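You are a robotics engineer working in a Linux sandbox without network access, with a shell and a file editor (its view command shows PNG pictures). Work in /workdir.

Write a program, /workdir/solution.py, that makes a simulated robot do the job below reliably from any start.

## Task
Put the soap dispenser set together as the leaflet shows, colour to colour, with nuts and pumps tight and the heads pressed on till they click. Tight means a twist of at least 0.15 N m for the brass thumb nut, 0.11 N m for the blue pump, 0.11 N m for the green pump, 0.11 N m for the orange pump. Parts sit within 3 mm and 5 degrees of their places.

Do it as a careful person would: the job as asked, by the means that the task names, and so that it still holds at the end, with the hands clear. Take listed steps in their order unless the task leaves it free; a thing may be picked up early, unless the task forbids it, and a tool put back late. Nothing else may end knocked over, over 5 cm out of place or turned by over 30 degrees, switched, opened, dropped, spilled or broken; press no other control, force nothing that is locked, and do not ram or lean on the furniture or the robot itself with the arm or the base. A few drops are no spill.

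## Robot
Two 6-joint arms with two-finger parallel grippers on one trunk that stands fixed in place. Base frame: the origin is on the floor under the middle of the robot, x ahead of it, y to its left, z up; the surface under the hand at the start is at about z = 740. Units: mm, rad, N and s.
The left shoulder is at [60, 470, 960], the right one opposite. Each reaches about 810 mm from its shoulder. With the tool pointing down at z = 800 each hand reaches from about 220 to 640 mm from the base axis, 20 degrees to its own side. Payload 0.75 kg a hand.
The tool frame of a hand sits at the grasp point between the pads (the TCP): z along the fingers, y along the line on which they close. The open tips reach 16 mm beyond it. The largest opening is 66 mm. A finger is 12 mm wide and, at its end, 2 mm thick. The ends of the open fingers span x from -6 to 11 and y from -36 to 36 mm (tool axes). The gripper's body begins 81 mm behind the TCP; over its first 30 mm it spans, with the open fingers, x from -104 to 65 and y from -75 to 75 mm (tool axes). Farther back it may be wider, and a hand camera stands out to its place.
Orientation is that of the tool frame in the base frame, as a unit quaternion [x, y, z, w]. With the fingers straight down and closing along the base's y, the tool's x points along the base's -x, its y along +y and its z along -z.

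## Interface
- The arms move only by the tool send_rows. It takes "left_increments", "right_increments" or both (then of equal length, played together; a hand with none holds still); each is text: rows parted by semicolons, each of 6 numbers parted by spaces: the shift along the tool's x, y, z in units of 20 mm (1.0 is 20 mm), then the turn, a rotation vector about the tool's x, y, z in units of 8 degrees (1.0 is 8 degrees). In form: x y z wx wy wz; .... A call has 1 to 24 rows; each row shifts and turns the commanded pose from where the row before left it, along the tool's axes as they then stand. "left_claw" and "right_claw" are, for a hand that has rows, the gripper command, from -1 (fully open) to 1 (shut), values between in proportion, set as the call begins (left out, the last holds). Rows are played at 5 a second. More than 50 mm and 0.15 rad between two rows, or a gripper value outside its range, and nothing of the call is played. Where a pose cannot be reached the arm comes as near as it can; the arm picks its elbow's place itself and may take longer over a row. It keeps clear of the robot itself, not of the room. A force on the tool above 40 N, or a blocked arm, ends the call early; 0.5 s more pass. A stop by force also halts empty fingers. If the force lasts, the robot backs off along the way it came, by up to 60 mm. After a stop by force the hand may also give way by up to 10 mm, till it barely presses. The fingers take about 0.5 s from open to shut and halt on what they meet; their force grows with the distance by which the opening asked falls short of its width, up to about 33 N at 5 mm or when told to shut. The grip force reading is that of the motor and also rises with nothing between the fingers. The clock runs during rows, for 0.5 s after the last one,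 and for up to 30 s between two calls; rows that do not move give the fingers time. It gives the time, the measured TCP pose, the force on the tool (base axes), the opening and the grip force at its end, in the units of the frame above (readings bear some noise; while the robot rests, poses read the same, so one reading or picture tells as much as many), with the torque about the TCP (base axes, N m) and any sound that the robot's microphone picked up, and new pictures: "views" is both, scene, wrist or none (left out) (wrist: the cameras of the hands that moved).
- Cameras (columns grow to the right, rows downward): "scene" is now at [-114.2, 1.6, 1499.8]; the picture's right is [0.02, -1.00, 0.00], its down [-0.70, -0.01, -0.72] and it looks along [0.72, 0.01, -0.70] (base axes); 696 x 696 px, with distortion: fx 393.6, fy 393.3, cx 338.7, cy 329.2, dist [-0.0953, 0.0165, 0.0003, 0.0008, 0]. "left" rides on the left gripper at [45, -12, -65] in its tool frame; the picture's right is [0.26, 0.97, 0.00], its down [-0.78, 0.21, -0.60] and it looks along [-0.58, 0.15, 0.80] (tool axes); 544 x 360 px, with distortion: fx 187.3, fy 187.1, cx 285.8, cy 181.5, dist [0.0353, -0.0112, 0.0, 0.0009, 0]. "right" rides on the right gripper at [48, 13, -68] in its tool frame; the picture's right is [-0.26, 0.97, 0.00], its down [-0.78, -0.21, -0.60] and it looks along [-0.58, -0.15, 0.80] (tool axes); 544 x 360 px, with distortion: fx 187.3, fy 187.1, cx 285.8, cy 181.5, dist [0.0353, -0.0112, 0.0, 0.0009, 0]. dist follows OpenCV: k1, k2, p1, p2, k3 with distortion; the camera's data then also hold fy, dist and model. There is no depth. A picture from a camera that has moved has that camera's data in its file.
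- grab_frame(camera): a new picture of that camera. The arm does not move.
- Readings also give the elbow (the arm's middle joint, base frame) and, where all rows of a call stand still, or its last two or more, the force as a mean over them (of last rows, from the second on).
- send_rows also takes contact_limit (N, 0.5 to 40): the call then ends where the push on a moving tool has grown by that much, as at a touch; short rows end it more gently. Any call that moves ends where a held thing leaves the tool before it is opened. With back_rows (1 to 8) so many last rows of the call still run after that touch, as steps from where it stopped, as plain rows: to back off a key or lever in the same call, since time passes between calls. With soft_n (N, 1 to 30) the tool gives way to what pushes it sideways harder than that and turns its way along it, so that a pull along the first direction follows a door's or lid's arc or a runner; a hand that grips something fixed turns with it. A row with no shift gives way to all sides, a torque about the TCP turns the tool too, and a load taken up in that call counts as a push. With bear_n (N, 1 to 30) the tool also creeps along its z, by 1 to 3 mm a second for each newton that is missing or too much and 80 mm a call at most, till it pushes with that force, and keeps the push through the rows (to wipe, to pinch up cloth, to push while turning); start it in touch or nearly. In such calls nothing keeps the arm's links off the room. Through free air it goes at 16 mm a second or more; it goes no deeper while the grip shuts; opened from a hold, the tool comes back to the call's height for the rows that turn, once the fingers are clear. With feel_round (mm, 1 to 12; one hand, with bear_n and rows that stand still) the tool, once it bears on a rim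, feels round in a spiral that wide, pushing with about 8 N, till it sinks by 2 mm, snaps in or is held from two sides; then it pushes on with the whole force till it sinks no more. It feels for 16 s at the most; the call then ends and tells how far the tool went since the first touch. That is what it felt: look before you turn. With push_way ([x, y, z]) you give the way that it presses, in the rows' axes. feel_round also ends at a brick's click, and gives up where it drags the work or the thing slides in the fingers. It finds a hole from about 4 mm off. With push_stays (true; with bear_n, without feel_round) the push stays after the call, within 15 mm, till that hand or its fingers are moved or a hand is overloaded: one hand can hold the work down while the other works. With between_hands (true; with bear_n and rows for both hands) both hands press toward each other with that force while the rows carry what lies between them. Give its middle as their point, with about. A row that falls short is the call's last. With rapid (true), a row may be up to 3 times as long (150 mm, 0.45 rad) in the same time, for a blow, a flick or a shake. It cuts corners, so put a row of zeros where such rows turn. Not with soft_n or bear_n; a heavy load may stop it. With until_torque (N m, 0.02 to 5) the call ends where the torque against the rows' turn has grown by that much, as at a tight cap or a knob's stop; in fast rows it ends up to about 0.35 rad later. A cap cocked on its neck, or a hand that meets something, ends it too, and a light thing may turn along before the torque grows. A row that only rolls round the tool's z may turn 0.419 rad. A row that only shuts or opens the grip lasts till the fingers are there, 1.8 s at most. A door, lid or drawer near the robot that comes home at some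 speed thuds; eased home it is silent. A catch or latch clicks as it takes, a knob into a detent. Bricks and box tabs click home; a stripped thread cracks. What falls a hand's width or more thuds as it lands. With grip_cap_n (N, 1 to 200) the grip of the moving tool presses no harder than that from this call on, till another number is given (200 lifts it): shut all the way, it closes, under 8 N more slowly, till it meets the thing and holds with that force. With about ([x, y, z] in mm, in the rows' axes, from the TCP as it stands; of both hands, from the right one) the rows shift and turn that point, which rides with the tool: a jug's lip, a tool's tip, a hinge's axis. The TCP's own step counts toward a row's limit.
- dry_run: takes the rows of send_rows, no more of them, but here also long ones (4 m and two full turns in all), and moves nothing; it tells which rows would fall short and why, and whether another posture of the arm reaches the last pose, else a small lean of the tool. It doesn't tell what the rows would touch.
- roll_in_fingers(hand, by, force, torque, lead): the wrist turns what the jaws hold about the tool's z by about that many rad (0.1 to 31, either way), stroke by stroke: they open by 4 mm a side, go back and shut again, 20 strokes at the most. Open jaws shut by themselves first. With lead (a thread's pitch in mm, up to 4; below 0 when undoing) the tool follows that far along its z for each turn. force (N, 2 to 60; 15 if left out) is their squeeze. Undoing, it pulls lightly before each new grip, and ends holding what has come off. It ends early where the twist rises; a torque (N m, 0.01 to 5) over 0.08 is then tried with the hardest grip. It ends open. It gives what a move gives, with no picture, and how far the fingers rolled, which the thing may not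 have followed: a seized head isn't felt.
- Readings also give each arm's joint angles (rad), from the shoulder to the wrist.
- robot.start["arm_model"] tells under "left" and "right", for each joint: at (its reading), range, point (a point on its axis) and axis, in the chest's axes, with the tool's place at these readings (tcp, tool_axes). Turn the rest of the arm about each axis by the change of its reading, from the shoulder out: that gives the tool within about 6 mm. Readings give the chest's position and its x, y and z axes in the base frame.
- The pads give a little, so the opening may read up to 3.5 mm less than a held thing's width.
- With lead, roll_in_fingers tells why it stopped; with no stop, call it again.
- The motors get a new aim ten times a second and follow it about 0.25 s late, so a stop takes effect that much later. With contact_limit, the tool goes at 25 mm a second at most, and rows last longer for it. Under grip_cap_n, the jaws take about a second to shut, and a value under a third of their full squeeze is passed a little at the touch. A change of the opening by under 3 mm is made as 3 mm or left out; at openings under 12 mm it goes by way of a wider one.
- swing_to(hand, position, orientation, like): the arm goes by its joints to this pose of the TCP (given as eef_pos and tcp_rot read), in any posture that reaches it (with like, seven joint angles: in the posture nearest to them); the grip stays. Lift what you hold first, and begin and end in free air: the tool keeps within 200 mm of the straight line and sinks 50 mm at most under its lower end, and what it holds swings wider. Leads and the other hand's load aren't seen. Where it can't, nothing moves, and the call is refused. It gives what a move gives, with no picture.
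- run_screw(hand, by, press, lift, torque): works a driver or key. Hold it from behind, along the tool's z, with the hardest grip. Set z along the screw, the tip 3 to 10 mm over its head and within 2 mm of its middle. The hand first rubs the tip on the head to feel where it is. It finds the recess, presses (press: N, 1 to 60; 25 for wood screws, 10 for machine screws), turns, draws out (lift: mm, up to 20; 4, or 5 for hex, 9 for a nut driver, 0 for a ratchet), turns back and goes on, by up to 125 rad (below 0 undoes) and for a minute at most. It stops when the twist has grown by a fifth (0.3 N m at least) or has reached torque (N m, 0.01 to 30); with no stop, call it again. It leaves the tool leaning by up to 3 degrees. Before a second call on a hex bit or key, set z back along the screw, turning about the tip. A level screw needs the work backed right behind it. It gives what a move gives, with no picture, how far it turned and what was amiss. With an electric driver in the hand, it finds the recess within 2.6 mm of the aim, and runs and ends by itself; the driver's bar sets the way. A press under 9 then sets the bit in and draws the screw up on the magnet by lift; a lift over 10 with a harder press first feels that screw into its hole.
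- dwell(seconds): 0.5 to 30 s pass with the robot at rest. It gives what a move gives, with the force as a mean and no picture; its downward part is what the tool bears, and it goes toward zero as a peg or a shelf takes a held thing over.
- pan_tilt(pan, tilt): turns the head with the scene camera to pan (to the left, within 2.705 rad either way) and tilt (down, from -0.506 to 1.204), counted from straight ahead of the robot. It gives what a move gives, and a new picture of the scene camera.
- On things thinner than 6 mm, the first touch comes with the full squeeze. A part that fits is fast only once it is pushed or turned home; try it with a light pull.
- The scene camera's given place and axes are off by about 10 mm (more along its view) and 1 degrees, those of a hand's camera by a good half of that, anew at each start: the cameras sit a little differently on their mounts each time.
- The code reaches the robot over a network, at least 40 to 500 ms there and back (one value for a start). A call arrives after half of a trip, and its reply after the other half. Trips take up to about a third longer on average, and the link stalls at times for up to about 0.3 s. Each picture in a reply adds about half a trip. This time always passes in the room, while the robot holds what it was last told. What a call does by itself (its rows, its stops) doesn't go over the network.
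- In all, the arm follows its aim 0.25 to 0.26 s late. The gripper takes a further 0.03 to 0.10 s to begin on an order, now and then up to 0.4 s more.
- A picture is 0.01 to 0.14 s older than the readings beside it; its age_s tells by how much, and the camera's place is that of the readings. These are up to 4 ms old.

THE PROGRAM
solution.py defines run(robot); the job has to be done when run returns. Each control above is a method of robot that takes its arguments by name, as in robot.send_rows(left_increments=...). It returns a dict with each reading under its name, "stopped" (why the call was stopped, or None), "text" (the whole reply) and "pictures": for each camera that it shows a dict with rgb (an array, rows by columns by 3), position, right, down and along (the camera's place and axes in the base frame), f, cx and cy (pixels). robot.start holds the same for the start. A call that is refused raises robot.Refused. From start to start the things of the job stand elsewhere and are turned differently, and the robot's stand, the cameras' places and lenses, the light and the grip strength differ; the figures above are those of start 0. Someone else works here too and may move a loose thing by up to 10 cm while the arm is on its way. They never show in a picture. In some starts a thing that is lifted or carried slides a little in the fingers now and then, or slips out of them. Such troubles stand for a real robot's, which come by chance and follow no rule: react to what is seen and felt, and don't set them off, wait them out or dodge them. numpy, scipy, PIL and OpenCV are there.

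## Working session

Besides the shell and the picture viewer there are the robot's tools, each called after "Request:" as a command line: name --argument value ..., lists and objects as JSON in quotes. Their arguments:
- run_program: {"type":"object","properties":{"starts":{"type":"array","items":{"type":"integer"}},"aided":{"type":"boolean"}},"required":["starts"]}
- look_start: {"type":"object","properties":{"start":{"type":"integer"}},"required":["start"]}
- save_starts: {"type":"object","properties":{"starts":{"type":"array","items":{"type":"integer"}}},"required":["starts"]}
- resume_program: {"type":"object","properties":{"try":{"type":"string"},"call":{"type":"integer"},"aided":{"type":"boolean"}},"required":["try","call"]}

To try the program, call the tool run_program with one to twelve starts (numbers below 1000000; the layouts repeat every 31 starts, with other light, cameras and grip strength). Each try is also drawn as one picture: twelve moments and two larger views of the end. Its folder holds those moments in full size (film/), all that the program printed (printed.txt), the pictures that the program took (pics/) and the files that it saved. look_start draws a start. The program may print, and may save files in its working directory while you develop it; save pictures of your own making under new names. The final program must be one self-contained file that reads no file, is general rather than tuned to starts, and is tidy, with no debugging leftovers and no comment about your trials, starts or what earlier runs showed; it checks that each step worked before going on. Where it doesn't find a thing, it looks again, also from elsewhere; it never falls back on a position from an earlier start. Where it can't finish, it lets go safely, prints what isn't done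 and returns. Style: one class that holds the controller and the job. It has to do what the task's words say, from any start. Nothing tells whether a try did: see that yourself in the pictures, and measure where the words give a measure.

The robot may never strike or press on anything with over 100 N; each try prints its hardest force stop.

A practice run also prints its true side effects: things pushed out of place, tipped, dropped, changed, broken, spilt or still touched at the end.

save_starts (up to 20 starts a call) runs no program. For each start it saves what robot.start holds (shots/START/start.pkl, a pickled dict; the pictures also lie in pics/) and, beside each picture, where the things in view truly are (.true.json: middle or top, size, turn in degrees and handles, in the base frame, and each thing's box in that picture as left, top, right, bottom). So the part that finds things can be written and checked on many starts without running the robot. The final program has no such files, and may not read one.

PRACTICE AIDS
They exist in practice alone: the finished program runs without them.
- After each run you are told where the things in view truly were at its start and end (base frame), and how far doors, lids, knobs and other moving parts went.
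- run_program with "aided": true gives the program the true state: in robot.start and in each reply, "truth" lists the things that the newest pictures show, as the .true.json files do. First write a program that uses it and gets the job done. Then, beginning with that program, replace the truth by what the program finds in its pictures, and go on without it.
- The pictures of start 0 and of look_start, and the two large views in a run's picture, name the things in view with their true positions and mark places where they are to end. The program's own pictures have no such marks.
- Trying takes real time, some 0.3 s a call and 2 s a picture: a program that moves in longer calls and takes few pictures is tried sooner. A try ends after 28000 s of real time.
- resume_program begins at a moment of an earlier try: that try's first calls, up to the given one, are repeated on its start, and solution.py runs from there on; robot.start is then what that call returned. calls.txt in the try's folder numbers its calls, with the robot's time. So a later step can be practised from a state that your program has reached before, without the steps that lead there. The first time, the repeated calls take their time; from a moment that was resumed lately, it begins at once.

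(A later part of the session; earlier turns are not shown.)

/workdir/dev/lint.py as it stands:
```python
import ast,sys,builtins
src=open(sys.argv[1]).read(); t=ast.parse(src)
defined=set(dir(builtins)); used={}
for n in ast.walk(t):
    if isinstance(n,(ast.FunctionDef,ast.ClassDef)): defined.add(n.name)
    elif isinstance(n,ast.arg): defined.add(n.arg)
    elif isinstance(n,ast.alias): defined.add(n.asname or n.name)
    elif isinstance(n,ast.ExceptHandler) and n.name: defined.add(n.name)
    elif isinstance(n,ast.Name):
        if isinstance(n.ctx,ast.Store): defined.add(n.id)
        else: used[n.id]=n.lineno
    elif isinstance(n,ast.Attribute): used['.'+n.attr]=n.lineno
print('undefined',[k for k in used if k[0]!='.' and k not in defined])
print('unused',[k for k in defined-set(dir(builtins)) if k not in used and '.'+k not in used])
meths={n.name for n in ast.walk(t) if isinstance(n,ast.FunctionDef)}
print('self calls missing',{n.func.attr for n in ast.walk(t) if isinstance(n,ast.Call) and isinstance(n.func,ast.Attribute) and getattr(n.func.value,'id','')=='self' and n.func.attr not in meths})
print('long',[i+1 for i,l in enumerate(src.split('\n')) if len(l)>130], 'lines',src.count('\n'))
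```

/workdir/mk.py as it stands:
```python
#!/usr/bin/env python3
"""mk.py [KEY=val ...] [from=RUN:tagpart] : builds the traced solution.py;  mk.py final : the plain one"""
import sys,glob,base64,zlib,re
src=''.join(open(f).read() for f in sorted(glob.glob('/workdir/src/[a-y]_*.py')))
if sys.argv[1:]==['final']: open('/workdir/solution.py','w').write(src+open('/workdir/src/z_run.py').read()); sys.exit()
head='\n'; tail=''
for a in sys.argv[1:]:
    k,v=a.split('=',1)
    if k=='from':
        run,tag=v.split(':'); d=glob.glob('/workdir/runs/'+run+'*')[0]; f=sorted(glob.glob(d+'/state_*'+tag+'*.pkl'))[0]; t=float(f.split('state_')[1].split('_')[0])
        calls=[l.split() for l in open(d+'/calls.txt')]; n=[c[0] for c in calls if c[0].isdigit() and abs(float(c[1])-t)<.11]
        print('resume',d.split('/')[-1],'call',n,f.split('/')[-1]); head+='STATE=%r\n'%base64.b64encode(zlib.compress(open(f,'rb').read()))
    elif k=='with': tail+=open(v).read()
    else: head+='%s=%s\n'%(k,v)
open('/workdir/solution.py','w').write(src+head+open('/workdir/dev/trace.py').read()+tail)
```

```bash
cd /workdir && cat src/d_plan.py
```

```text
# ----------------------------------------------------------------- planning

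# How far forward and up the hands must keep from the robot's deck, and from the columns of its shoulders.
DECK, COLUMN, COLUMN_HALF_WIDTH = (172.0, 831.0), (160.0, 901.0), 49.0
PARKED = np.array([-0.2, -0.25, 1.6, 0.0, 1.4, 0.0])
STANDOFF, SLACK = 45.0, 12.0
DETOUR, ONWARD_UNKNOWN = 3.0, 25.0
SYMMETRY = {"bottle": 180, "bar": 180, "nut": 10, "pump": 10, "head": 360, "holder": 180, "stand": 360}
LIFT = {"bottle": 45.0, "bar": 45.0, "nut": 30.0, "pump": 115.0, "head": 30.0}
TURNED_WIDTH = {"nut": 24, "pump": 30, "head": 26}
# Degrees by which the camera's side of the hand dips, and what that costs in fitting.
# The foot of a long part drops out of the picture, and a pump's own collar can hide the neck.
VIEWS = {"pump": ((-50, -44, 0, 30, 37, 41, 180), (0.5, 2.5, 2.5, 0, 0, 7, 20)),
         "bottle": ((-60, -48, -35, 10, 33, 45, 60), (20, 5, 2, 0, 0, 4, 20)),
         "bar": ((-45, 0, 28, 45), (2, 0, 0, 4)), None: ((-40, 10, 45, 180), (4, 0, 0, 20))}
# Other ways than upright in which a part may be laid down, while it is being turned over.
HALFWAY = {"nut": RESTING["nut"][2:], "head": [RESTING["head"][2]] + [pose(rot_x(side * np.pi / 2), 14 * UP) for side in (1, -1)]}
# Raking: the fingers' gap, the height from which they are set down, their push (N) on top of a part, and how far it goes.
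RAKE = Record(gap=12, hover=4.0, push=6.0, distances=(30, 60, 110, 180))
SWEEP = np.array([1.1, 1.0, 0.8, 0.6, 0.7, 0.3])


def clearance(balls, poses, things, floor=TABLE, ample=30.0):
    """For each pose, how far balls that ride on it stay from the table, the robot and the things."""
    points = balls[:, :3] @ poses[:, :3, :3].transpose(0, 2, 1) + poses[:, None, :3, 3]
    radii = balls[:, 3]
    x, y, z = np.moveaxis(points, -1, 0)
    deck = np.maximum(x - DECK[0], z - DECK[1])
    column = np.maximum(np.maximum(x - COLUMN[0], z - COLUMN[1]), np.abs(np.abs(y) - SHOULDER["left"][1]) - COLUMN_HALF_WIDTH)
    free = np.minimum((np.minimum(z - floor, np.minimum(deck, column)) - radii).min(1), ample)
    low, high = points.min(1) - radii.max() - ample, points.max(1) + radii.max() + ample
    for thing in things:
        corners = apply(thing.T, thing.shape.corners)
        near = np.flatnonzero((low < corners.max(0)).all(1) & (high > corners.min(0)).all(1) & (free > -4))
        local = apply(inverse(thing.T), points[near])
        outside = np.maximum(thing.shape.low - local, local - thing.shape.high).max(2)
        row, ball = np.nonzero(outside - radii < free[near, None])
        if len(row):
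            gaps = np.min([distance_to(piece, local[row, ball]) for piece in thing.shape.pieces], 0)
            np.minimum.at(free, near[row], gaps - radii[ball])
    return free


def grasp(spot, azimuth, tilt, roll, depth=0.0, side=0.0):
    """The tool's pose in a part's frame, from angles in degrees; the pads meet at the spot."""
    axes = rot_z(np.radians(azimuth)) @ rot_x(np.radians(side)) @ tool_axes(0, *np.radians([tilt, roll]))
    return pose(axes, np.array(spot, float) - axes @ (PAD - [0, 0, depth]))


def carried(shape, grip):
    """The balls of a held part in the tool frame."""
    balls = part_balls(shape)
    return np.c_[apply(grip, balls[:, :3]), balls[:, 3]]


def awkwardness(q):
    """A cost of postures near full stretch, a straight wrist or a joint's end; infinite where out of reach."""
    margin = np.minimum(q - JOINT_LOW, JOINT_HIGH - q)[..., 3:].min(-1)
    cost = (8 * np.maximum(1.0 - q[..., 2], 0) + 60 * np.maximum(0.6 - q[..., 2], 0) + 6 * np.maximum(q[..., 2] - 2.45, 0)
            + 25 * np.maximum(q[..., 1] - 1.1, 0) + 8 * np.maximum(0.35 - np.abs(q[..., 4]), 0)
            + 15 * np.maximum(0.2 - margin, 0) + 0.6 * (q[..., 4] < 0) + 0.1 * np.abs(q[..., 3]) + 0.05 * np.abs(q[..., 5]))
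    return np.nan_to_num(cost, nan=np.inf)


def rate(hand, poses, balls, things, floor=TABLE, least=1.5, near=None):
    """The best posture for each tool pose, and a cost that is infinite where it is out of reach or not free."""
    options = postures(hand, poses)
    costs = awkwardness(options)
    if near is not None:
        costs += 0.3 * np.nan_to_num(np.abs(options - near)[..., 3:].sum(-1))
    row, flip = np.arange(len(poses)), costs.argmin(1)
    cost = costs[row, flip]
    able = np.flatnonzero(np.isfinite(cost))
    for some in np.split(able, np.arange(500, len(able), 500)) if len(able) and things is not None else ():
        room = clearance(balls, poses[some], things, floor)
        cost[some] += np.where(room < least, np.inf, 15 / np.maximum(room + 1, 1))
    return options[row, flip], cost


def raised(hand, q, rise):
    """A posture like q with the tool higher up, and nearer to the shoulder if it has to be."""
    T = forward(hand, q)
    inward = unit((SHOULDER[hand] - T[:3, 3]) * [1, 1, 0])
    for share in (0, 0.3, 0.7):
        path = joint_path(hand, straight(T, shifted(T, rise * (UP + share * inward)), 25), q)
        if path and path[-1][2] > min(q[2], 0.6):
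            return path[-1]
    return np.maximum(q - [0, rise / 450, 0, 0, 0, 0], JOINT_LOW)


def route(hand, start, goal, balls, things, floor=TABLE):
    """Postures to swing through from one to another, no higher than need be; None if there is no free way."""
    def room(stops):
        steps = [np.linspace(a, b, int(np.abs((b - a) * SWEEP).max() / 0.04) + 2) for a, b in zip(stops, stops[1:])]
        return clearance(balls, np.array([forward(hand, q) for q in np.vstack(steps)]), things, floor).min()

    needs = [min(room([q, q]) - 2, 20) for q in (start, goal)]
    if room([start, goal]) >= min(needs) and (min(needs) >= 16 or np.abs(goal - start).max() < 0.3):
        return [goal]
    ends = [[], []]
    for rise in (30, 60, 100, 150, 210, 280):
        for side, q in enumerate((start, goal)):
            high = raised(hand, q, rise)
            if room([q, high]) >= needs[side]:
                ends[side].append(high)
        for way in ([*ends[0][-1:], goal], [*ends[1][-1:], goal], [*ends[0][-1:], *ends[1][-1:], goal]):
            high = ([start] * (len(way) < 3) + way)[:2 + (len(way) < 3)]
            if len(way) > 1 and room([start] + way) >= min(needs) and room(high) >= 16:
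                return way
    return None


def way_out(hand, q, balls, things, ways, tolerance=1.0):
    """Of ways, each a list of shifts from the tool's pose at q, the one with most room.

    It has to end under the open sky. It may be tighter than its start by a tolerance, but once free it has to stay so.
    None if there is no such way.
    """
    T = forward(hand, q)
    least = min(clearance(balls, T[None], things)[0], 2.0) - tolerance
    best, most = None, -np.inf
    for rank, shifts in enumerate(ways):
        stops = [T] + [shifted(T, shift) for shift in shifts]
        above = clearance(balls, np.array([shifted(stops[-1], rise * UP) for rise in range(0, 121, 12)]), things)
        if above[0] < 6 or above.min() < 2 or 0.3 * min(above[0], 18) + 7 - 0.1 * rank < most:
            continue
        poses = [step for a, b in zip(stops, stops[1:]) for step in straight(a, b, 7)]
        path = joint_path(hand, poses, q)
        room = clearance(balls, np.array(poses), things) if path else None
        if path and (room >= np.clip(np.maximum.accumulate(room) - tolerance, least, max(least, 1 - tolerance))).all():
            worth = (np.minimum(room, 6).mean() + np.minimum(room, 1).min() + 0.3 * min(above[0], 18) - 0.1 * rank
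                     - 8 * max(0.55 - np.min(path, 0)[2], 0))
            if worth > most:
                best, most = Record(stops=stops[1:], q=path[-1]), worth
    return best


def ways_back(T):
    """Ways for an empty hand to come to a grasp or to leave it."""
    back = -STANDOFF * T[:3, 2]
    return [[back, back + 25 * UP], [back], [back, 2 * back], [back, back + 60 * UP], [back, 3 * back],
            [back, back + 110 * UP], [back / 2, back / 2 + 60 * UP]]


def ways_up(T):
    """Ways to take a part from where it lies."""
    level = [np.array([np.cos(a), np.sin(a), 0]) for a in np.arange(0, 6.2, np.pi / 4)]
    return ([[50 * UP], [130 * UP], [15 * UP, 15 * UP - 70 * T[:3, 2]], [4 * UP, 4 * UP - 110 * T[:3, 2]]]
            + [[rise * UP, rise * UP + far * way, (rise + 45) * UP + far * way]
               for rise in (6, 45) for far in (25, 70, 120) for way in level])


def aimed_at(target, distance, azimuths, tilts, rolls):
    """Tool poses that point at a target, from angles in degrees."""
    axes = [tool_axes(*np.radians([a, t, r])) for a in azimuths for t in tilts for r in rolls]
    return np.array([pose(R, target - distance * R[:, 2]) for R in axes])


def grasp_rows(kind):
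    """The grasps of a kind of thing. Those that can't fit a part serve to fetch it out of a tight place."""
    def family(spot, width, cost, tilts, azimuths=(0,), skews=(0,), sides=(0,), depths=(0,), fits=-1, wider=0):
        return [Record(pose=grasp(spot, azimuth, tilt, roll + skew, depth, side), width=width, fits=tilt <= fits,
                       opening=width + SLACK + wider + abs(skew) // 4,
                       cost=cost + abs(skew) / 12 + abs(side) / 8 - depth / 3)
                for azimuth in azimuths for tilt in tilts for roll in (0, 180)
                for skew in skews for side in sides for depth in depths]

    def either_way(*azimuths):
        return sorted({(sign * azimuth + half) % 360 for azimuth in azimuths for sign in (1, -1) for half in (0, 180)})

    if kind == "holder":
        return [row for y in (103, -103) for z in (45, 60) for row in family((-8, y, z), 4, 0, range(35, 86, 5), wider=6)]
    if kind == "stand":
        return [row for y in POSTS for row in family((0, y, 80), 13, 0, range(40, 81, 10), range(0, 360, 15), wider=6)]
    if kind == "bottle":
        return family((0, 0, 109), 22, 0, range(0, 121, 10), range(0, 180, 10), fits=90)
    if kind == "bar":
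        return [row for y in (0, -15, 15) for tilt in range(0, 46, 3) for depth in (6, 0, -5.5)
                for row in family((0, y, 3), 42, abs(y) / 5 + tilt / 40 + 2 * (depth < 6), [tilt], [90], depths=[depth], fits=90)]
    if kind == "nut":
        return (family((0, 0, 12), 24, 0, range(0, 181, 5), fits=90)
                + family((0, 0, 12), 24, 1, range(20, 56, 5), skews=(-36, -24, -12, 12, 24, 36), depths=(-3,))
                + family((0, 0, 12), 24, 1, range(125, 181, 10), depths=(-4.5,)))
    if kind == "pump":
        across = range(35, 146, 10)
        return (family((0, 0, 9), 30, 0, range(30, 151, 6), fits=90) + family((0, 0, -10), 12, 1.5, across)
                + family((0, 0, 9), 30, 1.5, across, skews=(-28, -14, 14, 28)) + family((0, 0, 35), 8, 5, across)
                + [row for z in (-38, -60, -86) for row in family((0, 0, z), 4, 2 - z / 25, across, skews=range(-40, 41, 20))])
    cap, spout, steep = (0, 0, 17), (25, 0, 18.2), [*range(0, 56, 10), *range(130, 181, 10)]
    return ([row for skew in (0, 10, 20)
             for row in family(cap, 26, skew / 20, range(0, 181, 10), either_way(skew), depths=(0, -3.5), fits=90)]
            + family(cap, 26, 1, steep, either_way(0, 15, 30), sides=(-24, -12, 12, 24), depths=(-1.5,), wider=2)
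            + family(cap, 26, 3, steep, either_way(33, 46), depths=(0, -3.5), wider=12)
            + family((11.2, 0, 18), 48, 5, steep, either_way(90, 75), depths=(-2,))
            + family(spout, 10, 4, steep, either_way(0, 15, 30), depths=(-3,), wider=2)
            + family((0, 0, 5), 16, 0, [*range(110, 150, 5), *range(150, 181, 10)], either_way(60, 75, 90))
            + family((23, 0, 18.2), 6, -8, [0], range(-30, 211, 15), sides=[90], depths=(0, -2.5), fits=90))


def table_of(kind, rows):
    """Grasps as arrays, each in all the turns that leave the thing the same.

    For fitting, those cost least in which the camera looks past the part at what lies below it;
    that counts as far as the fingers close along a level line.
    """
    spins = np.array([pose(rot_z(np.radians(turn))) for turn in range(0, 360, SYMMETRY[kind])])
    poses, widths, openings, costs, fits = (np.array([vars(row)[key] for row in rows])
                                            for key in ("pose", "width", "opening", "cost", "fits"))
    camera_dip = np.degrees(np.arctan2(-poses[:, 2, 0], -poses[:, 2, 2]))
    level = np.hypot(poses[:, 2, 0], poses[:, 2, 2])
    fitting = np.where(fits, level * np.interp(camera_dip, *VIEWS.get(kind, VIEWS[None])), np.inf)
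    return Record(poses=spins[None] @ poses[:, None], widths=widths, openings=openings, costs=costs, fitting=fitting)


def hold_table(kind, move, grasp):
    """The one grasp in which a move holds a thing, as a table."""
    return table_of(kind, [Record(**{**vars(move), "pose": grasp, "cost": 0})])


@lru_cache(maxsize=None)
def grasp_table(kind):
    """The grasps of a kind of thing that the open hand can take up."""
    aloft = Record(shape=next(shape for shape in SHAPES.values() if shape.kind == kind), T=pose(None, (2000, 0, 2000)))

    def room(row, gap, *backs):
        poses = np.array([aloft.T @ row.pose @ pose(None, -back * UP) for back in backs])
        return clearance(hand_balls(gap), poses, [aloft]).min()

    return table_of(kind, [row for row in grasp_rows(kind) if room(row, row.opening, 0, 10, 25) > 1.5
                           and (row.opening > row.width + SLACK or room(row, row.width, 0) > 1.5 * row.fits - 2.5)])


def hold_costs(hand, table, T, things, lift=12.0, extra=0.0, near=None):
    """Cost and posture of each grasp of a thing at a pose, with room to draw back and lift. Without things, by reach."""
    tools = T @ table.poses
    cost, q = np.full(tools.shape[:2], np.inf), np.zeros(tools.shape[:2] + (6,))
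    corners = np.array([(x, y, z, 1) for x, side, z in ((-110, 18, -98), (62, 20, -74), (0, 70, -80)) for y in (side, -side)])
    able = ((tools[..., 2, :] @ corners.T).min(-1) > TABLE + 8) & np.isfinite(table.costs + extra)[:, None]
    for z, half, outer in ((16, 4, 1), (-42, 22, 26)):
        lowest = tools[..., 2, :] @ (2.5, 0, z, 1) - half * np.abs(tools[..., 2, 0])
        able &= lowest - (table.openings[:, None] / 2 + outer) * np.abs(tools[..., 2, 1]) > TABLE + 1
    for opening in np.unique(table.openings[able.any(1)]):
        some = able & (table.openings == opening)[:, None]
        q[some], cost[some] = rate(hand, tools[some], hand_balls(opening), things, near=near)
        for away in () if things is None else (tools @ pose(None, -25 * UP), pose(None, lift * UP) @ tools):
            some &= np.isfinite(cost)
            if some.any():
                cost[some] = 0.75 * cost[some] + 0.25 * rate(hand, away[some], hand_balls(opening), things, least=0.5)[1]
    row, spin = np.arange(len(cost)), cost.argmin(1)
    return cost[row, spin] + extra, q[row, spin]


def pick_cost(shape, T, things):
    table = grasp_table(shape.kind)
    return min(hold_costs(hand, table, T, things, extra=table.costs)[0].min() for hand in HANDS)


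def fitting_costs(shape, goals, things):
    """For each hand and grasp, the cost of fitting a part at the best of its goals, given as (cost, pose)."""
    table = grasp_table(shape.kind)
    return {hand: table.costs + np.min([cost + hold_costs(hand, table, T, things, LIFT[shape.kind], table.fitting)[0]
                                        for cost, T in goals], 0) for hand in HANDS}


def free_places(shape, T, things, area):
    """Poses in which a part that is at T could be laid down, each with a cost: the roomiest of every patch of the table."""
    spots = level_grid(*WORKSPACE, TABLE, 35).reshape(-1, 3)
    spots = spots[(spots[:, :2] @ area[:, :2].T + area[:, 2]).max(1) < 0]
    places = []
    for rest in RESTING[shape.kind][:1] + [rest for rest in HALFWAY.get(shape.kind, ()) if lean(T) > 45 or lean(rest) < 45]:
        turns = np.radians(np.arange(0, SYMMETRY[shape.kind] if rest[2, 2] > 0.99 else 360, 45))
        poses = np.array([pose(rot_z(turn), spot) @ rest for spot in spots for turn in turns])
        room = clearance(part_balls(shape), poses, things, floor=0, ample=60)
        patches = {(*poses[k, :2, 3] // (70 if len(turns) > 1 else 35), k % len(turns)): k for k in np.argsort(room)}
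        wobbly = 10 < lean(rest) < 45
        places += [((60 - room[k]) / 30 + wobbly, poses[k]) for k in patches.values() if room[k] > 14]
    return places


def stopovers(shape, places, holds, fittings, things):
    """Of places to lay a part down, some that one of the holds can reach, with the cost of fitting it from there."""
    table = grasp_table(shape.kind)

    def there(place, among):
        return min(hold_costs(hand, grasps, place, among, extra=extra)[0].min() for hand, grasps, extra in holds)

    def onward(place, among):
        return min(ONWARD_UNKNOWN, *(hold_costs(hand, table, place, among, extra=fittings[hand])[0].min() for hand in HANDS))

    rough = [(there(place, None), cost, place) for cost, place in places]
    rough = sorted((entry for entry in rough if np.isfinite(entry[0])), key=lambda entry: sum(entry[:2]) + onward(entry[2], None))
    free = (entry for entry in rough[:24] + rough[24:120:3] + rough[120::2] if np.isfinite(there(entry[2], things)))
    return [(cost + onward(place, things), place) for _, cost, place in islice(free, 40)]


def moves_of(hand, table, costs, q, T):
    return [Record(cost=costs[k], hand=hand, q=q[k], T=T, width=table.widths[k], opening=table.openings[k],
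                   fits=np.isfinite(table.fitting[k])) for k in np.flatnonzero(np.isfinite(costs))]


def pick_moves(shape, T, goals, things, later, area):
    """Ways to take a part toward its goals. With later things given, it is only to be set aside for that time."""
    table = grasp_table(shape.kind)
    picks = {hand: hold_costs(hand, table, T, things) for hand in HANDS}
    fittings = fitting_costs(shape, goals, later or things)
    moves = [move for hand, (costs, q) in picks.items() if not later
             for move in moves_of(hand, table, costs + fittings[hand], q, T)]
    holds = [(hand, table, costs + table.costs) for hand, (costs, _) in picks.items() if np.isfinite(costs).any()]
    if holds and shape is not BAR and not any(move.cost < DETOUR + 3 for move in moves):
        stops = stopovers(shape, free_places(shape, T, things + (later or []), area), holds, fittings, later or things)
        for hand, _, extra in holds if stops else ():
            costs = np.min([cost + hold_costs(hand, table, place, things, 40, extra)[0] for cost, place in stops], 0)
            moves += moves_of(hand, table, DETOUR + costs, picks[hand][1], T)
    return moves


def put_moves(hand, hold, goals, things, lift, extra=0.0):
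    """Ways to bring a part that is in a hold to one of its goals."""
    moves = []
    for cost, T in goals:
        costs, q = hold_costs(hand, hold, T, things, lift, cost + extra)
        moves += moves_of(hand, hold, costs, q, forward(hand, q[0]) @ inverse(hold.poses[0, 0]))
    return moves


def turn_moves(shape, T, angles, things):
    """Ways to turn an upright part in one stroke, by as much as can be of one of some angles.

    A head's spout doesn't show against its pump to a camera that is well in front of it.
    """
    table = grasp_table(shape.kind)
    rows = np.flatnonzero(np.isfinite(table.fitting) & (table.widths == TURNED_WIDTH[shape.kind]))
    rows, spins = (index.ravel() for index in np.meshgrid(rows, np.arange(0, table.poses.shape[1], 2)))
    grasps = table.poses[rows, spins]
    in_front = np.maximum(grasps[:, 0] @ MOUNTS["left"][:, 3] - 58, 0) * (shape.kind == "head")
    slant = table.costs[rows] + 1.5 / np.maximum(-grasps[:, 2, 2], 0.01) ** 2 + in_front / 5
    moves = []
    for hand, angle in ((hand, angle) for hand in HANDS for angle in angles):
        turns = np.linspace(0, angle, int(abs(angle) / 0.17) + 2)
        tools = T @ np.array([pose(rot_z(turn)) for turn in turns])[:, None] @ grasps
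        q = postures(hand, tools.reshape(-1, 4, 4)).reshape(len(turns), -1, 2, 6)
        costs = awkwardness(q)
        steps = np.cumprod((costs < 5) & (np.abs(np.diff(q, axis=0, prepend=q[:1])).max(-1) < 0.45), 0).sum(0)
        worst = np.take_along_axis(np.maximum.accumulate(costs), np.maximum(steps - 1, 0)[None], 0)[0]
        rough = slant[:, None] + worst + 2.5 * np.abs(angle - turns[steps - 1]) / max(abs(angles[0]) / 4, 0.6)
        rough[steps < 2] = np.inf
        for k, flip in zip(*np.unravel_index(np.argsort(rough, None)[:60], rough.shape)):
            room = clearance(hand_balls(table.openings[rows[k]]), tools[:steps[k, flip], k], things) if steps[k, flip] else []
            free = int(np.cumprod(np.array(room) > 2).sum())
            if free > 1:
                short = abs(turns[steps[k, flip] - 1] - turns[free - 1]) / max(abs(angles[0]) / 4, 0.6)
                moves.append(Record(cost=rough[k, flip] + 2.5 * short + 10 / room[:free].min(), hand=hand, T=T,
                                    q=q[0, k, flip], width=table.widths[rows[k]], opening=table.openings[rows[k]],
                                    fits=True, angle=turns[free - 1]))
    return moves


def first_free(moves, shape, things, lifted=True):
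    """The first of the moves whose grasp can be got at and, if it is to be lifted, left again with the thing."""
    for move in moves[:150]:
        tool = forward(move.hand, move.q)
        move.grasp = inverse(move.T) @ tool
        move.entry = way_out(move.hand, move.q, hand_balls(move.opening), things + [Record(shape=shape, T=move.T)],
                             ways_back(tool))
        if move.entry and lifted:
            laden = np.vstack([hand_balls(move.width), carried(shape, inverse(move.grasp))])
            move.lift = way_out(move.hand, move.q, laden, things, ways_up(tool))
        if move.entry and (not lifted or move.lift):
            return move
    return None


def sweeps_clear(fixture, goal, things):
    """Whether a fixture that is dragged to a goal keeps off the things that don't ride on it."""
    away = pose(None, (1000, 0, 0))
    backs = np.array([away @ inverse(T) for T in [fixture.T] + straight(fixture.T, goal, 12)])
    for thing in things:
        if not rides_on(fixture, thing):
            room = clearance(part_balls(thing.shape), backs @ thing.T, [Record(shape=fixture.shape, T=away)], floor=-99)
            if room.min() < min(room[0] - 1, 4):
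                return False
    return True


def rides_on(fixture, thing):
    return ground([fixture], apply(thing.T, thing.shape.middle)) > TABLE


def pulled_by_post(T, post, way):
    """Where the stand ends if one of its posts is pulled: it slides lengthwise, and swings about its other half."""
    lever = 1.45 * post * T[:3, 1]
    turn = np.cross(lever, way)[2] / (lever @ lever)
    return shifted(turned_about(T, apply(T, (0, post, 0)) - lever, turn), (way @ T[:3, 1]) * T[:3, 1])


def drag_goals(fixture, far):
    """Poses to which a fixture can be dragged by going so far."""
    T, ways = fixture.T, ring(far, far, 0, sides=12)
    if fixture.shape is STAND:
        return [pulled_by_post(T, post, way) for post in POSTS for way in ways]
    return [nudged(T, np.r_[way, 0, 0, turn]) for way in ways for turn in np.radians([0, 20, -20, 40, -40])]


def drag_moves(fixture, goal, things):
    """Grasps with which an arm can drag a fixture to a goal."""
    table = grasp_table(fixture.shape.kind)
    pulls = np.linalg.norm(table.poses[:, 0, :, 3] @ (goal - fixture.T).T, axis=1)
    idle = np.where((fixture.shape is STAND) & (pulls < 0.7 * pulls.max()), np.inf, 0)
    moves = []
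    for hand in HANDS:
        costs, q = hold_costs(hand, table, fixture.T, things, extra=idle)
        for move in sorted(moves_of(hand, table, costs, q, fixture.T), key=lambda move: move.cost)[:25]:
            hold = inverse(fixture.T) @ forward(hand, move.q)
            poses = [T @ hold for T in straight(fixture.T, goal, 12)]
            path = joint_path(hand, poses, move.q)
            room = clearance(hand_balls(move.opening), np.array(poses), things).min()
            if path and room > 4:
                move.cost += awkwardness(np.array(path)).max() + 15 / room
                moves.append(move)
    return moves


def rake_ways(shape, T, things):
    """Shifts over the table, each with a cost, after which a part can be gripped."""
    ways = []
    for way in (way for far in RAKE.distances for way in ring(far, far, 0)):
        room = clearance(part_balls(shape), np.array([T] + straight(T, shifted(T, way), 8)), things, floor=0)
        if room.min() > min(room[0] - 1, 4):
            ways.append((pick_cost(shape, shifted(T, way), things) + np.linalg.norm(way) / 30 + 15 / max(room[-1], 3), way))
    return sorted((entry for entry in ways if np.isfinite(entry[0])), key=lambda entry: entry[0])[:20]


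def rake_moves(shape, T, things):
    """Ways to shift a part with the fingertips: set down behind it, or where there is no room for that, on top of it."""
    corners = apply(T, np.vstack([piece.corners for piece in shape.coloured]))
    middle, (foot, top), balls = apply(T, shape.middle), np.sort(corners[:, 2])[[0, -1]], hand_balls(RAKE.gap)
    tools = aimed_at(np.zeros(3), 0, range(0, 360, 15), range(0, 76, 15), range(-180, 180, 15))
    tips = tools[:, :3, :3] @ finger_ends(RAKE.gap).corners.T
    lowest = tips[:, 2:] < tips[:, 2:].min(2, keepdims=True) + 1.5
    tools[:, :3, 3] = np.r_[middle[:2], top + RAKE.hover] - (tips * lowest).sum(2) / lowest.sum(2)
    moves, ways, part = [], rake_ways(shape, T, things), Record(shape=shape, T=T)
    for hand in HANDS:
        costs = rate(hand, tools, balls, things, least=3)[1]
        able = tools[np.argsort(costs)[:min(np.isfinite(costs).sum(), 200)]]
        for cost, way in ways if len(able) else ():
            behind = (((corners - middle) @ unit(way)).min() - 12) * unit(way) + (foot + 5 - top) * UP
            for extra, start, stroke, push in ((0, behind, way + 8 * unit(way), 0), (4, -5 * unit(way), way, RAKE.push)):
                q, first = rate(hand, pose(None, start) @ able, balls, things + [part])
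                worst = np.max([first] + [rate(hand, pose(None, start + share * stroke - RAKE.hover * UP) @ able, balls,
                                               things, near=q[:, None])[1] for share in (0, 0.3, 0.6, 1)], 0)
                moves += [Record(cost=cost + extra + worst[k], hand=hand, q=q[k], T=T, opening=RAKE.gap, way=stroke, push=push)
                          for k in np.argsort(worst)[:6] if np.isfinite(worst[k])]
    return moves
```

```bash
cd /workdir && cat src/b_shapes.py; cat dev/t62.py; cat dev/t61.py; cat dev/t47.py
```

```text
# ------------------------------------------------------ the set and the hand

TABLE = 740.0
COLOURS = ("blue", "green", "orange")
WELLS = {"blue": 85.0, "green": 0.0, "orange": -85.0}
POSTS = (143.0, -143.0)
WELL_FLOOR, POST_TOP, STUD_TOP = 10.0, 107.0, 125.5


def shape(kind, colour, pieces, holes=(), blank=None):
    corners = np.vstack([piece.corners for piece in pieces])
    coloured = [piece for piece in pieces if piece.colour == colour]
    middle = np.average([piece.centre for piece in coloured], 0, [piece.half.prod() for piece in coloured])
    return Record(kind=kind, colour=colour, pieces=pieces, holes=holes, blank=blank, corners=corners,
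                  low=corners.min(0), high=corners.max(0), coloured=coloured, middle=middle)


def bottle_shape(colour):
    return shape("bottle", colour, [
        lathe([(0, 23, 33.7), (5, 23.3, 34.6), (56, 23.3, 34.6), (64, 22.6, 32), (72, 21.2, 28.4)], colour, sides=32),
        lathe([(72, 21.2, 28.4), (79, 19.1, 24.3), (86, 16.4, 19.3)], colour, sides=32),
        lathe([(86, 16.4, 19.3), (96, 11.2, 11.2)], colour, sides=32),
        lathe([(96, 11), (120, 11)], colour)], blank=box((-25, 25), (-22, 22), (12, 52), None))


def pump_shape(colour):
    return shape("pump", colour, [
        lathe([(0, 15), (18, 15)], colour), lathe([(18, 7.5), (26, 7.5)], colour, sides=16),
        lathe([(26, 4), (38, 4)], "plain", sides=16), lathe([(-30, 2), (-18.6, 6), (0, 6)], "plain", sides=16),
        lathe([(-98, 2), (-30, 2)], "plain", sides=12)])


def head_shape(colour):
    spout = [(x, side * half, z) for x, half in ((8, 7.3), (35.5, 3)) for side in (1, -1) for z in (15, 21.5)]
    return shape("head", colour, [lathe([(13, 13), (21.3, 13), (23, 11.2)], colour),
                                  lathe([(0, 8), (13, 8)], colour, sides=16), convex(spout, colour)])


BOTTLES = {colour: bottle_shape(colour) for colour in COLOURS}
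PUMPS = {colour: pump_shape(colour) for colour in COLOURS}
HEADS = {colour: head_shape(colour) for colour in COLOURS}
NUT = shape("nut", "brass", [lathe([(6, 12), (17, 12)], "brass"), lathe([(0, 7.6), (6, 7.6)], "brass", sides=16)],
            [(0, 0, 17, 2.9), (0, 0, 0, 2.9)])
STAND = shape("stand", "dark", [box((-42.5, 42.5), (-160, 160), (0, 30), "dark")]
              + [lathe([(30, 6.5), (POST_TOP, 6.5)], "plain", (0, y), 16) for y in POSTS]
              + [lathe([(POST_TOP, 3), (STUD_TOP, 3)], "plain", (0, y), 12) for y in POSTS])
BAR = shape("bar", "plain", [box((-21, 21), (-158, 158), (0, 6), "plain")],
            [(0, y, 6, 13) for y in WELLS.values()] + [(0, y, 6, 3.5) for y in POSTS])
REST = shape("rest", "wood", [box((-30, 30), (y - 6, y + 6), (0, 16), "wood") for y in (110, -110)]
             + [box((-6, 6), (-104, 104), (0, 4), "wood")])
PEG_BOARD = shape("peg board", "wood", [box((-30, 30), (-100, 100), (0, 12), "wood")]
                  + [lathe([(12, 7), (24, 3)], None, (0, y), 8) for y in (-65, 0, 65)])
HOLDER = shape("holder", "plain", [box((-20, 20), (-105, 105), (105, 108), "plain"),
                                   box((-40, 40), (-105, 105), (0, 4), "plain")]
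               + [box((-20, 20), (y - 2, y + 2), (4, 105), "plain") for y in (103, -103)],
               [(0, y, 108, 7) for y in (-70, 0, 70)])
LEAFLET = shape("leaflet", "white", [convex([(x + dx, y, z) for x, z in ((0, 0), (134, 265)) for dx in (0, 2)
                                             for y in (-210, 210)], "white")])

SHAPES = {"stand": STAND, "neck bar": BAR, "peg board": PEG_BOARD, "pump holder": HOLDER,
          **{f"{colour} bottle": BOTTLES[colour] for colour in COLOURS}, "left nut": NUT, "right nut": NUT,
          **{f"{colour} pump": PUMPS[colour] for colour in COLOURS},
          **{f"{colour} head": HEADS[colour] for colour in COLOURS}}
SEATS = {"neck bar": (0, POST_TOP), "left nut": (POSTS[0], 119.5), "right nut": (POSTS[1], 119.5),
         **{f"{colour} {kind}": (WELLS[colour], z) for colour in COLOURS
            for kind, z in (("bottle", WELL_FLOOR), ("pump", 120.0), ("head", 150.5))}}
RESTING = {"bar": [pose()],
           "bottle": [pose(), pose(rot_y(np.pi / 2), (0, 0, 23.3))],
           "nut": [pose(), pose(rot_x(np.pi), (0, 0, 17)), pose(rot_y(np.pi / 2), (0, 0, 12))],
           "pump": [pose(rot_y(1.54), (0, 0, 14.8)), pose(rot_y(1.33), (0, 0, 14.6))],
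           "head": [pose(), pose(rot_x(np.pi), (0, 0, 23)), pose(rot_y(0.5), (0, 0, 3.9))]
           + [pose(rot_y(0.29) @ rot_x(side * roll), (0, 0, z))
              for roll, z in ((np.pi / 2, 13), (1.19, 7.5)) for side in (1, -1)]}

PAD = np.array([3.0, 0.0, 10.0])
OPEN = 66.0
MOUNTS = {"left": to_pose([47.8, -12.2, -67.4, -0.544, -0.419, 1.263]),
          "right": to_pose([47.8, 12.7, -68.7, -0.448, -0.583, 1.760])}


@lru_cache(maxsize=None)
def stand_with(*parts):
    """The stand as one shape with parts, each given by its name and by how far it has sunk into its seat."""
    return shape("stand", "dark", STAND.pieces + [convex(piece.corners + (0, *SEATS[name]) - sunk * UP, piece.colour)
                                                  for name, sunk in parts for piece in SHAPES[name].coloured])


def finger_ends(gap):
    """The tapering ends of the fingers, as the hand's camera sees them."""
    corners = [(x, y, z) for z, xs, ys in ((16.85, (-2.2, 7.6), (0.2, 1.45)), (-30, (-17.1, 17.9), (3.8, 20.6)))
               for x in xs for y in ys]
    return shape("fingers", "dark", [convex([(x, side * (gap / 2 + y), z) for x, y, z in corners], "dark")
                                     for side in (1, -1)])


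def finger_roots(gap):
    """The rest of the fingers, up to the rounded knuckles below the camera."""
    profiles = (((-22, -29), (20, -29), (27, -45), (-26, -45)),
                ((-26, -45), (27, -45), (34, -52), (35, -57), (32, -64), (-26, -64)))
    return [convex([(x - back, side * (gap / 2 + y), z) for x, z in profile for y, back in ((4.5, 0), (12, 0), (30, 7))], None)
            for profile in profiles for side in (1, -1)]


def filled(x, y, z, radius):
    """Balls (x, y, z, radius) that fill a box."""
    axes = [np.linspace(low + radius, high - radius, max(2, int(np.ceil((high - low) / (1.4 * radius)))))
            if high - low > 2 * radius else [(low + high) / 2] for low, high in (x, y, z)]
    return [(a, b, c, 1.15 * radius) for a in axes[0] for b in axes[1] for c in axes[2]]


@lru_cache(maxsize=None)
def hand_balls(gap):
    """The gripper as balls in the tool frame."""
    balls = (filled((-38, 32), (-78, 78), (-101, -72), 14.5) + filled((44, 68), (-26, 26), (-94, -68), 12)
             + filled((-118, -40), (-26, 26), (-141, -90), 18) + filled((-42, 42), (-36, 36), (-150, -100), 24)
             + [(0, 0, -175, 36), (0, 0, -205, 36)])
    finger = filled((-28, 32), (4, 32), (-72, -34), 14)
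    for z in (15.2, 12, 8.5, 4.5, 0, -5, -11, -18, -26):
        share = (16.5 - z) / 46.5
        radius = max(1.4, 0.8 + 8.5 * share)
        low, high = -2.4 - 15 * share + radius, 7.8 + 11 * share - radius
        finger += [(x, 3.6 * share + radius, z, radius) for x in np.linspace(low, high, 3)]
    return np.array(balls + [(x, side * (gap / 2 + y), z, r) for side in (1, -1) for x, y, z, r in finger])


def part_balls(model):
    """A part as balls in its own frame."""
    balls = []
    for piece in model.pieces:
        radius = max(piece.half.min(), 3.0)
        apart = max(radius, piece.half.max() / 11)
        spans = [np.linspace(-1, 1, int(np.ceil(2 * (half - radius) / apart)) + 1) * (half - radius)
                 if half > radius + 0.5 else [0.0] for half in piece.half]
        grid = np.array([(x, y, z) for x in spans[0] for y in spans[1] for z in spans[2]])
        if piece.round and len(spans[0]) > 1:
            size = np.abs(grid[:, :2]).max(0)
            grid[:, :2] /= np.maximum(np.linalg.norm(grid[:, :2] / size, axis=1), 1)[:, None]
        balls += [(*(piece.centre + point), radius) for point in grid]
    return np.array(balls)


exec(open('/workdir/dev/t47.py').read().split('print_=print')[0])
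class Log(list): pass
for n in range(31):
    x=Fake(getworld(n),np.random.default_rng(n))
    for p in ORDER[:3]: x.things[p].T=x.seat_of(p); x.fitted.append(p)
    m=x.best_pick('neck bar')
    if not m: print(n,'NONE'); continue
    over=[(0,shifted(x.seat_of('neck bar'),45*UP))]; sp=put_moves(m.hand,hold_table('bar',m,m.grasp),over,x.obstacles(),0)
    x.pick_up('neck bar',m); f=x.fitting(m.hand); p=apply(inverse(m.grasp),(0,0,3))
    print(n,m.hand,'c%.1f'%m.cost,'t%.0f'%(180-lean(forward(m.hand,m.q))),'depth',apply(m.grasp,PAD).round(1),'e%.2f'%f.q[2],'c%.1f'%f.cost,len(sp),np.abs(sp[0].q-f.rise[-1]).max().round(2) if sp else '')
exec(open('/workdir/dev/w.py').read())
def loadview(d,f,hand,gap):
    j=json.load(open(d+f+'_%s.json'%hand)); j['rgb']=cv2.imread(d+f+'_%s.png'%hand)[...,::-1]
    C=pose(np.array([j['right'],j['down'],j['along']]).T,j['position'])
    v=new_view(j,MOUNTS[hand]); paint(v.hidden,v,finger_ends(gap).pieces+finger_roots(gap),np.eye(4)); v.hidden=cv2.dilate(v.hidden,np.ones((7,7),np.uint8))
    v.T=C; return v,C@inverse(MOUNTS[hand])
d='/workdir/runs/077_start341/pics/'
v,tool=loadview(d,'361','left',41)
print('tilt',180-lean(tool))
T=pose(rot_z(np.radians(-3)),(389,44,756)); g=inverse(tool)@T; print(apply(inverse(g),PAD))
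fit=fit_shape([v],BAR,lambda x:nudged(T,x),(6,10,6,.06,.06,.06),(30,20,12,8,5,3,2)); print(fit.share,fit.x,apply(inverse(fit.T)@tool,PAD))
g=inverse(tool)@fit.T; sw=(fit.swell,.4); ims=[]
for f in ('363','366','368','395','397','400'):
    v,tool=loadview(d,f,'left',41); fit=fit_grip(v,BAR,tool,g,sw,[]); dd=to_vector(pose(None,-PAD)@inverse(tool)@fit.T@inverse(g)@pose(None,PAD))
    print(f,'%.2f'%fit.share,fit.slid,dd[:3],np.degrees(dd[3:]).round()); ims.append(overlay(v,[(BAR,fit.T)],1,f))
    if fit.slid and fit.share>.3: g=inverse(tool)@fit.T
grid(ims,2)
# offline whole-job planner test with noise: t47.py SEED LAYOUT..
exec(open('/workdir/dev/w.py').read())
import time,traceback
class Fake(Assembler):
    def __init__(s,th,rng):
        s.rng=rng; s.things=th; s.arms={h:Record(held=None,grip=None,hold=None) for h in HANDS}; s.fitted=[]; s.failed=[]; s.dragged={}; s.lost=set(); s.searched=set(); s.knocked=set()
        s.fast=set(); s.done=set(); s.sunk=dict.fromkeys(ORDER,0.); s.log=Log(); s.robot=Record(Refused=KeyError); s.trying=None
        g=np.r_[rng.normal(0,3),rng.normal(0,4),0]
        for n,t in th.items(): t.T=shifted(t.T,g); s.jog(n,1,.005)
        s.homes={n:t.T for n,t in th.items()}; s.area=ConvexHull([apply(t.T,t.shape.middle)[:2] for t in s.obstacles('leaflet')]).equations
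    def jog(s,n,d,a): s.things[n].T=nudged(s.things[n].T,np.r_[s.rng.normal(0,d,2),0,0,0,s.rng.normal(0,a)])
    def drag(s,name,m):
        f=s.things[name]; r=[k for k in ORDER if k not in s.fitted and rides_on(f,s.things[k])]; T=f.T
        goal=nudged(between(T,m.goal,s.rng.uniform(.75,1.05)),np.r_[s.rng.normal(0,1.5,2),0,0,0,s.rng.normal(0,.015)]); mo=goal@inverse(T)
        s.log.append('DRAG %s %s %.0f'%(name.split()[-1],(goal-T)[:2,3].round(),np.degrees(heading(mo))))
        s.place(name,goal); s.homes[name]=goal
        for k in r: s.things[k].T=mo@s.things[k].T
    def survey(s): pass
    def search(s,name): s.searched.add(name); s.lost.discard(name); s.jog(name,.7,.005)
    def free_hands(s): pass
    def note_knocks(s): pass
    def park(s,h): pass
    def pick_up(s,name,m):
        s.trying=m; a=s.arms[m.hand]; a.held=name; a.grip=inverse(m.grasp); a.hold=Record(move=m)
        if m.cost>15: s.log.append('pick %s c%.0f w%d'%(name,m.cost,m.width))
    def lay_down(s,hand,m):
        a=s.arms[hand]; n=a.held; s.log.append(('lay%.0f '%m.cost if m else 'LAYBACK ')+n); m=m or a.hold.move; s.things[n].T=m.T; a.held=None; s.jog(n,3,.05)
    def seat(s,name,m):
        s.arms[m.hand].held=None; s.fitted.append(name); s.things[name].T=m.T
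        if m.cost>8: s.log.append('seat %s c%.0f'%(name,m.cost))
    def tighten(s,name):
        m=s.best_turn(name,[-LONG_STROKE]); s.fast.add(name)
        if m.cost>9: s.log.append('turn %s c%.0f t%.0f a%.0f'%(name,m.cost,180-lean(forward(m.hand,m.q)),np.degrees(m.angle)))
    def press_on(s,name): s.best_turn(name,[.2,-.2]); s.fast.add(name)
    def face_front(s,name): s.best_turn(name,[s.askew(name)+.2])
print_=print
import os
class Log(list):
    def append(s,x):
        list.append(s,x)
        if os.environ.get("V"): print_(time.strftime("%M:%S"),x,flush=True)
def one(n):
    t0=time.time(); x=Fake(getworld(n),np.random.default_rng(1000*int(sys.argv[1])+n))
    globals()['print']=lambda *a:x.log.append('!'+str(a[0]))
    try: x.work()
    except Exception: x.log.append(traceback.format_exc()[-600:])
    print_(n,'t%.0f'%(time.time()-t0),'; '.join(x.log).replace('orange','o').replace('green','g').replace('blue','b'),flush=True)
from multiprocessing import Pool
with Pool(2) as p: p.map(one,list(map(int,sys.argv[2:])),1)
```

```bash
cd /workdir && export OMP_NUM_THREADS=1 OPENBLAS_NUM_THREADS=1 && ./mk.py final && python dev/lint.py solution.py; cat dev/w.py; cat dev/t60.py; cat runs/077_start342/printed.txt | tail -30
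```

```text
undefined []
unused ['run', '__init__', '_']
self calls missing set()
long [1997] lines 2598
exec(open('/workdir/dev/off.py').read())
exec(open('/workdir/dev/top.py').read())
def getworld(st):
    Wd=pickle.load(open('/workdir/worlds/%d.pkl'%st,'rb')); th={}
    sh={'stand':STAND,'leaflet':LEAFLET,'neck bar':BAR,'peg board':PEG_BOARD,'pump holder':HOLDER}
    for n,T in Wd.items():
        c=n.split()[0]
        if n in sh: th[n]=Record(shape=sh[n],T=T)
        elif 'nut' in n: th[n]=Record(shape=NUT,T=T)
        elif 'bottle' in n: th[c+' bottle']=Record(shape=BOTTLES[c],T=T)
        elif 'head' in n: th[c+' head']=Record(shape=HEADS[c],T=T)
        else: th[n]=Record(shape=PUMPS[c],T=T)
    a,b=sorted([th.pop('nut1'),th.pop('nut2')],key=lambda t:-t.T[1,3]); th['left nut'],th['right nut']=a,b
    th['rest']=Record(shape=REST,T=up(th['neck bar'].T,-16)); return th
def goals(th,n):
    T=th['stand'].T@pose(None,(0,*SEATS[n]))
    return [(abs(wrap(a,360))/120,T@pose(rot_z(np.radians(180+a)))) for a in range(0,360,30)] if 'head' in n else [(0,T)]
def desc(m):
    if m is None: return 'NONE'
    tool=forward(m.hand,m.q); return '%s%s %.0f w%d t%d'%(m.hand[0],'' if m.direct else '+',m.cost,m.width,180-lean(tool))
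def area_of(th): return ConvexHull([apply(t.T,t.shape.middle)[:2] for n,t in th.items() if n!='leaflet']).equations
SHI={**SHAPES,'leaflet':LEAFLET,'rest':REST}
def getstate(run,tag):
    d=pickle.load(open(sorted(glob.glob('/workdir/runs/%s*/state_*%s*.pkl'%(run,tag)))[0],'rb'))
    for t in d['things'].values(): t.shape=SHI[t.shape]
    x=Assembler.__new__(Assembler); vars(x).update(d); return x
exec(open('/workdir/dev/t47.py').read().split('print_=print')[0])
import json
class Log(list): pass
x=Fake(getworld(25),np.random.default_rng(int(sys.argv[1])))
x.things={k:v for k,v in getworld(25).items()}
print({k:(v.T[:3,3].round(),round(np.degrees(heading(v.T)))) for k,v in x.things.items() if k in('leaflet','stand','blue head')})
x.things['stand'].T=shifted(x.things['stand'].T,[4,-7,0])
for n in ORDER[:9]: x.things[n].T=x.seat_of(n); x.fitted.append(n)
t=time.time(); m=x.best_pick('blue head'); print(time.time()-t)
tool=forward(m.hand,m.q); print(m.hand,m.cost,m.width,m.opening,m.fits,180-lean(tool),m.q.round(2),tool.round(2),clearance(hand_balls(m.opening),tool[None],[]),clearance(hand_balls(m.opening),tool[None],x.obstacles('blue head')))
print('cam',(tool@MOUNTS['right']).round(2))
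x.pick_up('blue head',m); print(x.fitting(m.hand), (x.stopover(m.hand) or Record(cost=None)).cost)
d='/workdir/runs/076_start335/pics/'
for f in ('1148','1150','1152'):
    j=json.load(open(d+f+'_right.json')); j['rgb']=cv2.imread(d+f+'_right.png')[...,::-1]
    C=pose(np.array([j['right'],j['down'],j['along']]).T,j['position'])
    v=new_view(j,MOUNTS['right']); paint(v.hidden,v,finger_ends(24).pieces+finger_roots(24),np.eye(4)); v.hidden=cv2.dilate(v.hidden,np.ones((7,7),np.uint8))
    v.T=tool@MOUNTS['right']
    fit=fit_grip(v,HEADS['blue'],tool,inverse(m.grasp),None,[]); print(f,fit.share,fit.slid,to_vector(inverse(m.T)@fit.T).round(2),lean(fit.T))
    x.arms[m.hand].grip=inverse(tool)@fit.T; print('  ',x.fitting(m.hand), (x.stopover(m.hand) or Record(cost=None)).cost)
s=x.stopover(m.hand); print(s.T.round(2))
for rest in (RESTING['head'][0],RESTING['head'][2]):
    t=pose(None,(450,-150,740))@rest@inverse(x.arms[m.hand].grip); b=hand_balls(40); z=apply(t,b[:,:3])[:,2]-b[:,3]-740; k=z.argmin(); print('lowest',z[k].round(1),b[k].round(), 'fingers',z[b[:,2]>-30].min().round(1),'body',z[b[:,2]<-60].min().round(1))
the left arm stopped: stopped (left hand): the held thing left the tool; the commanded pose is now the measured one
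the blue bottle isn't as it was
the blue bottle isn't as it was
the blue pump isn't as it was
the blue head has slipped in the fingers
the neck bar can't be got at
the neck bar can't be got at
the neck bar can't be got at
Not done: the neck bar can't be got at; not fitted: neck bar, left nut, right nut, blue pump, green pump, orange pump, blue head, green head, orange head
```

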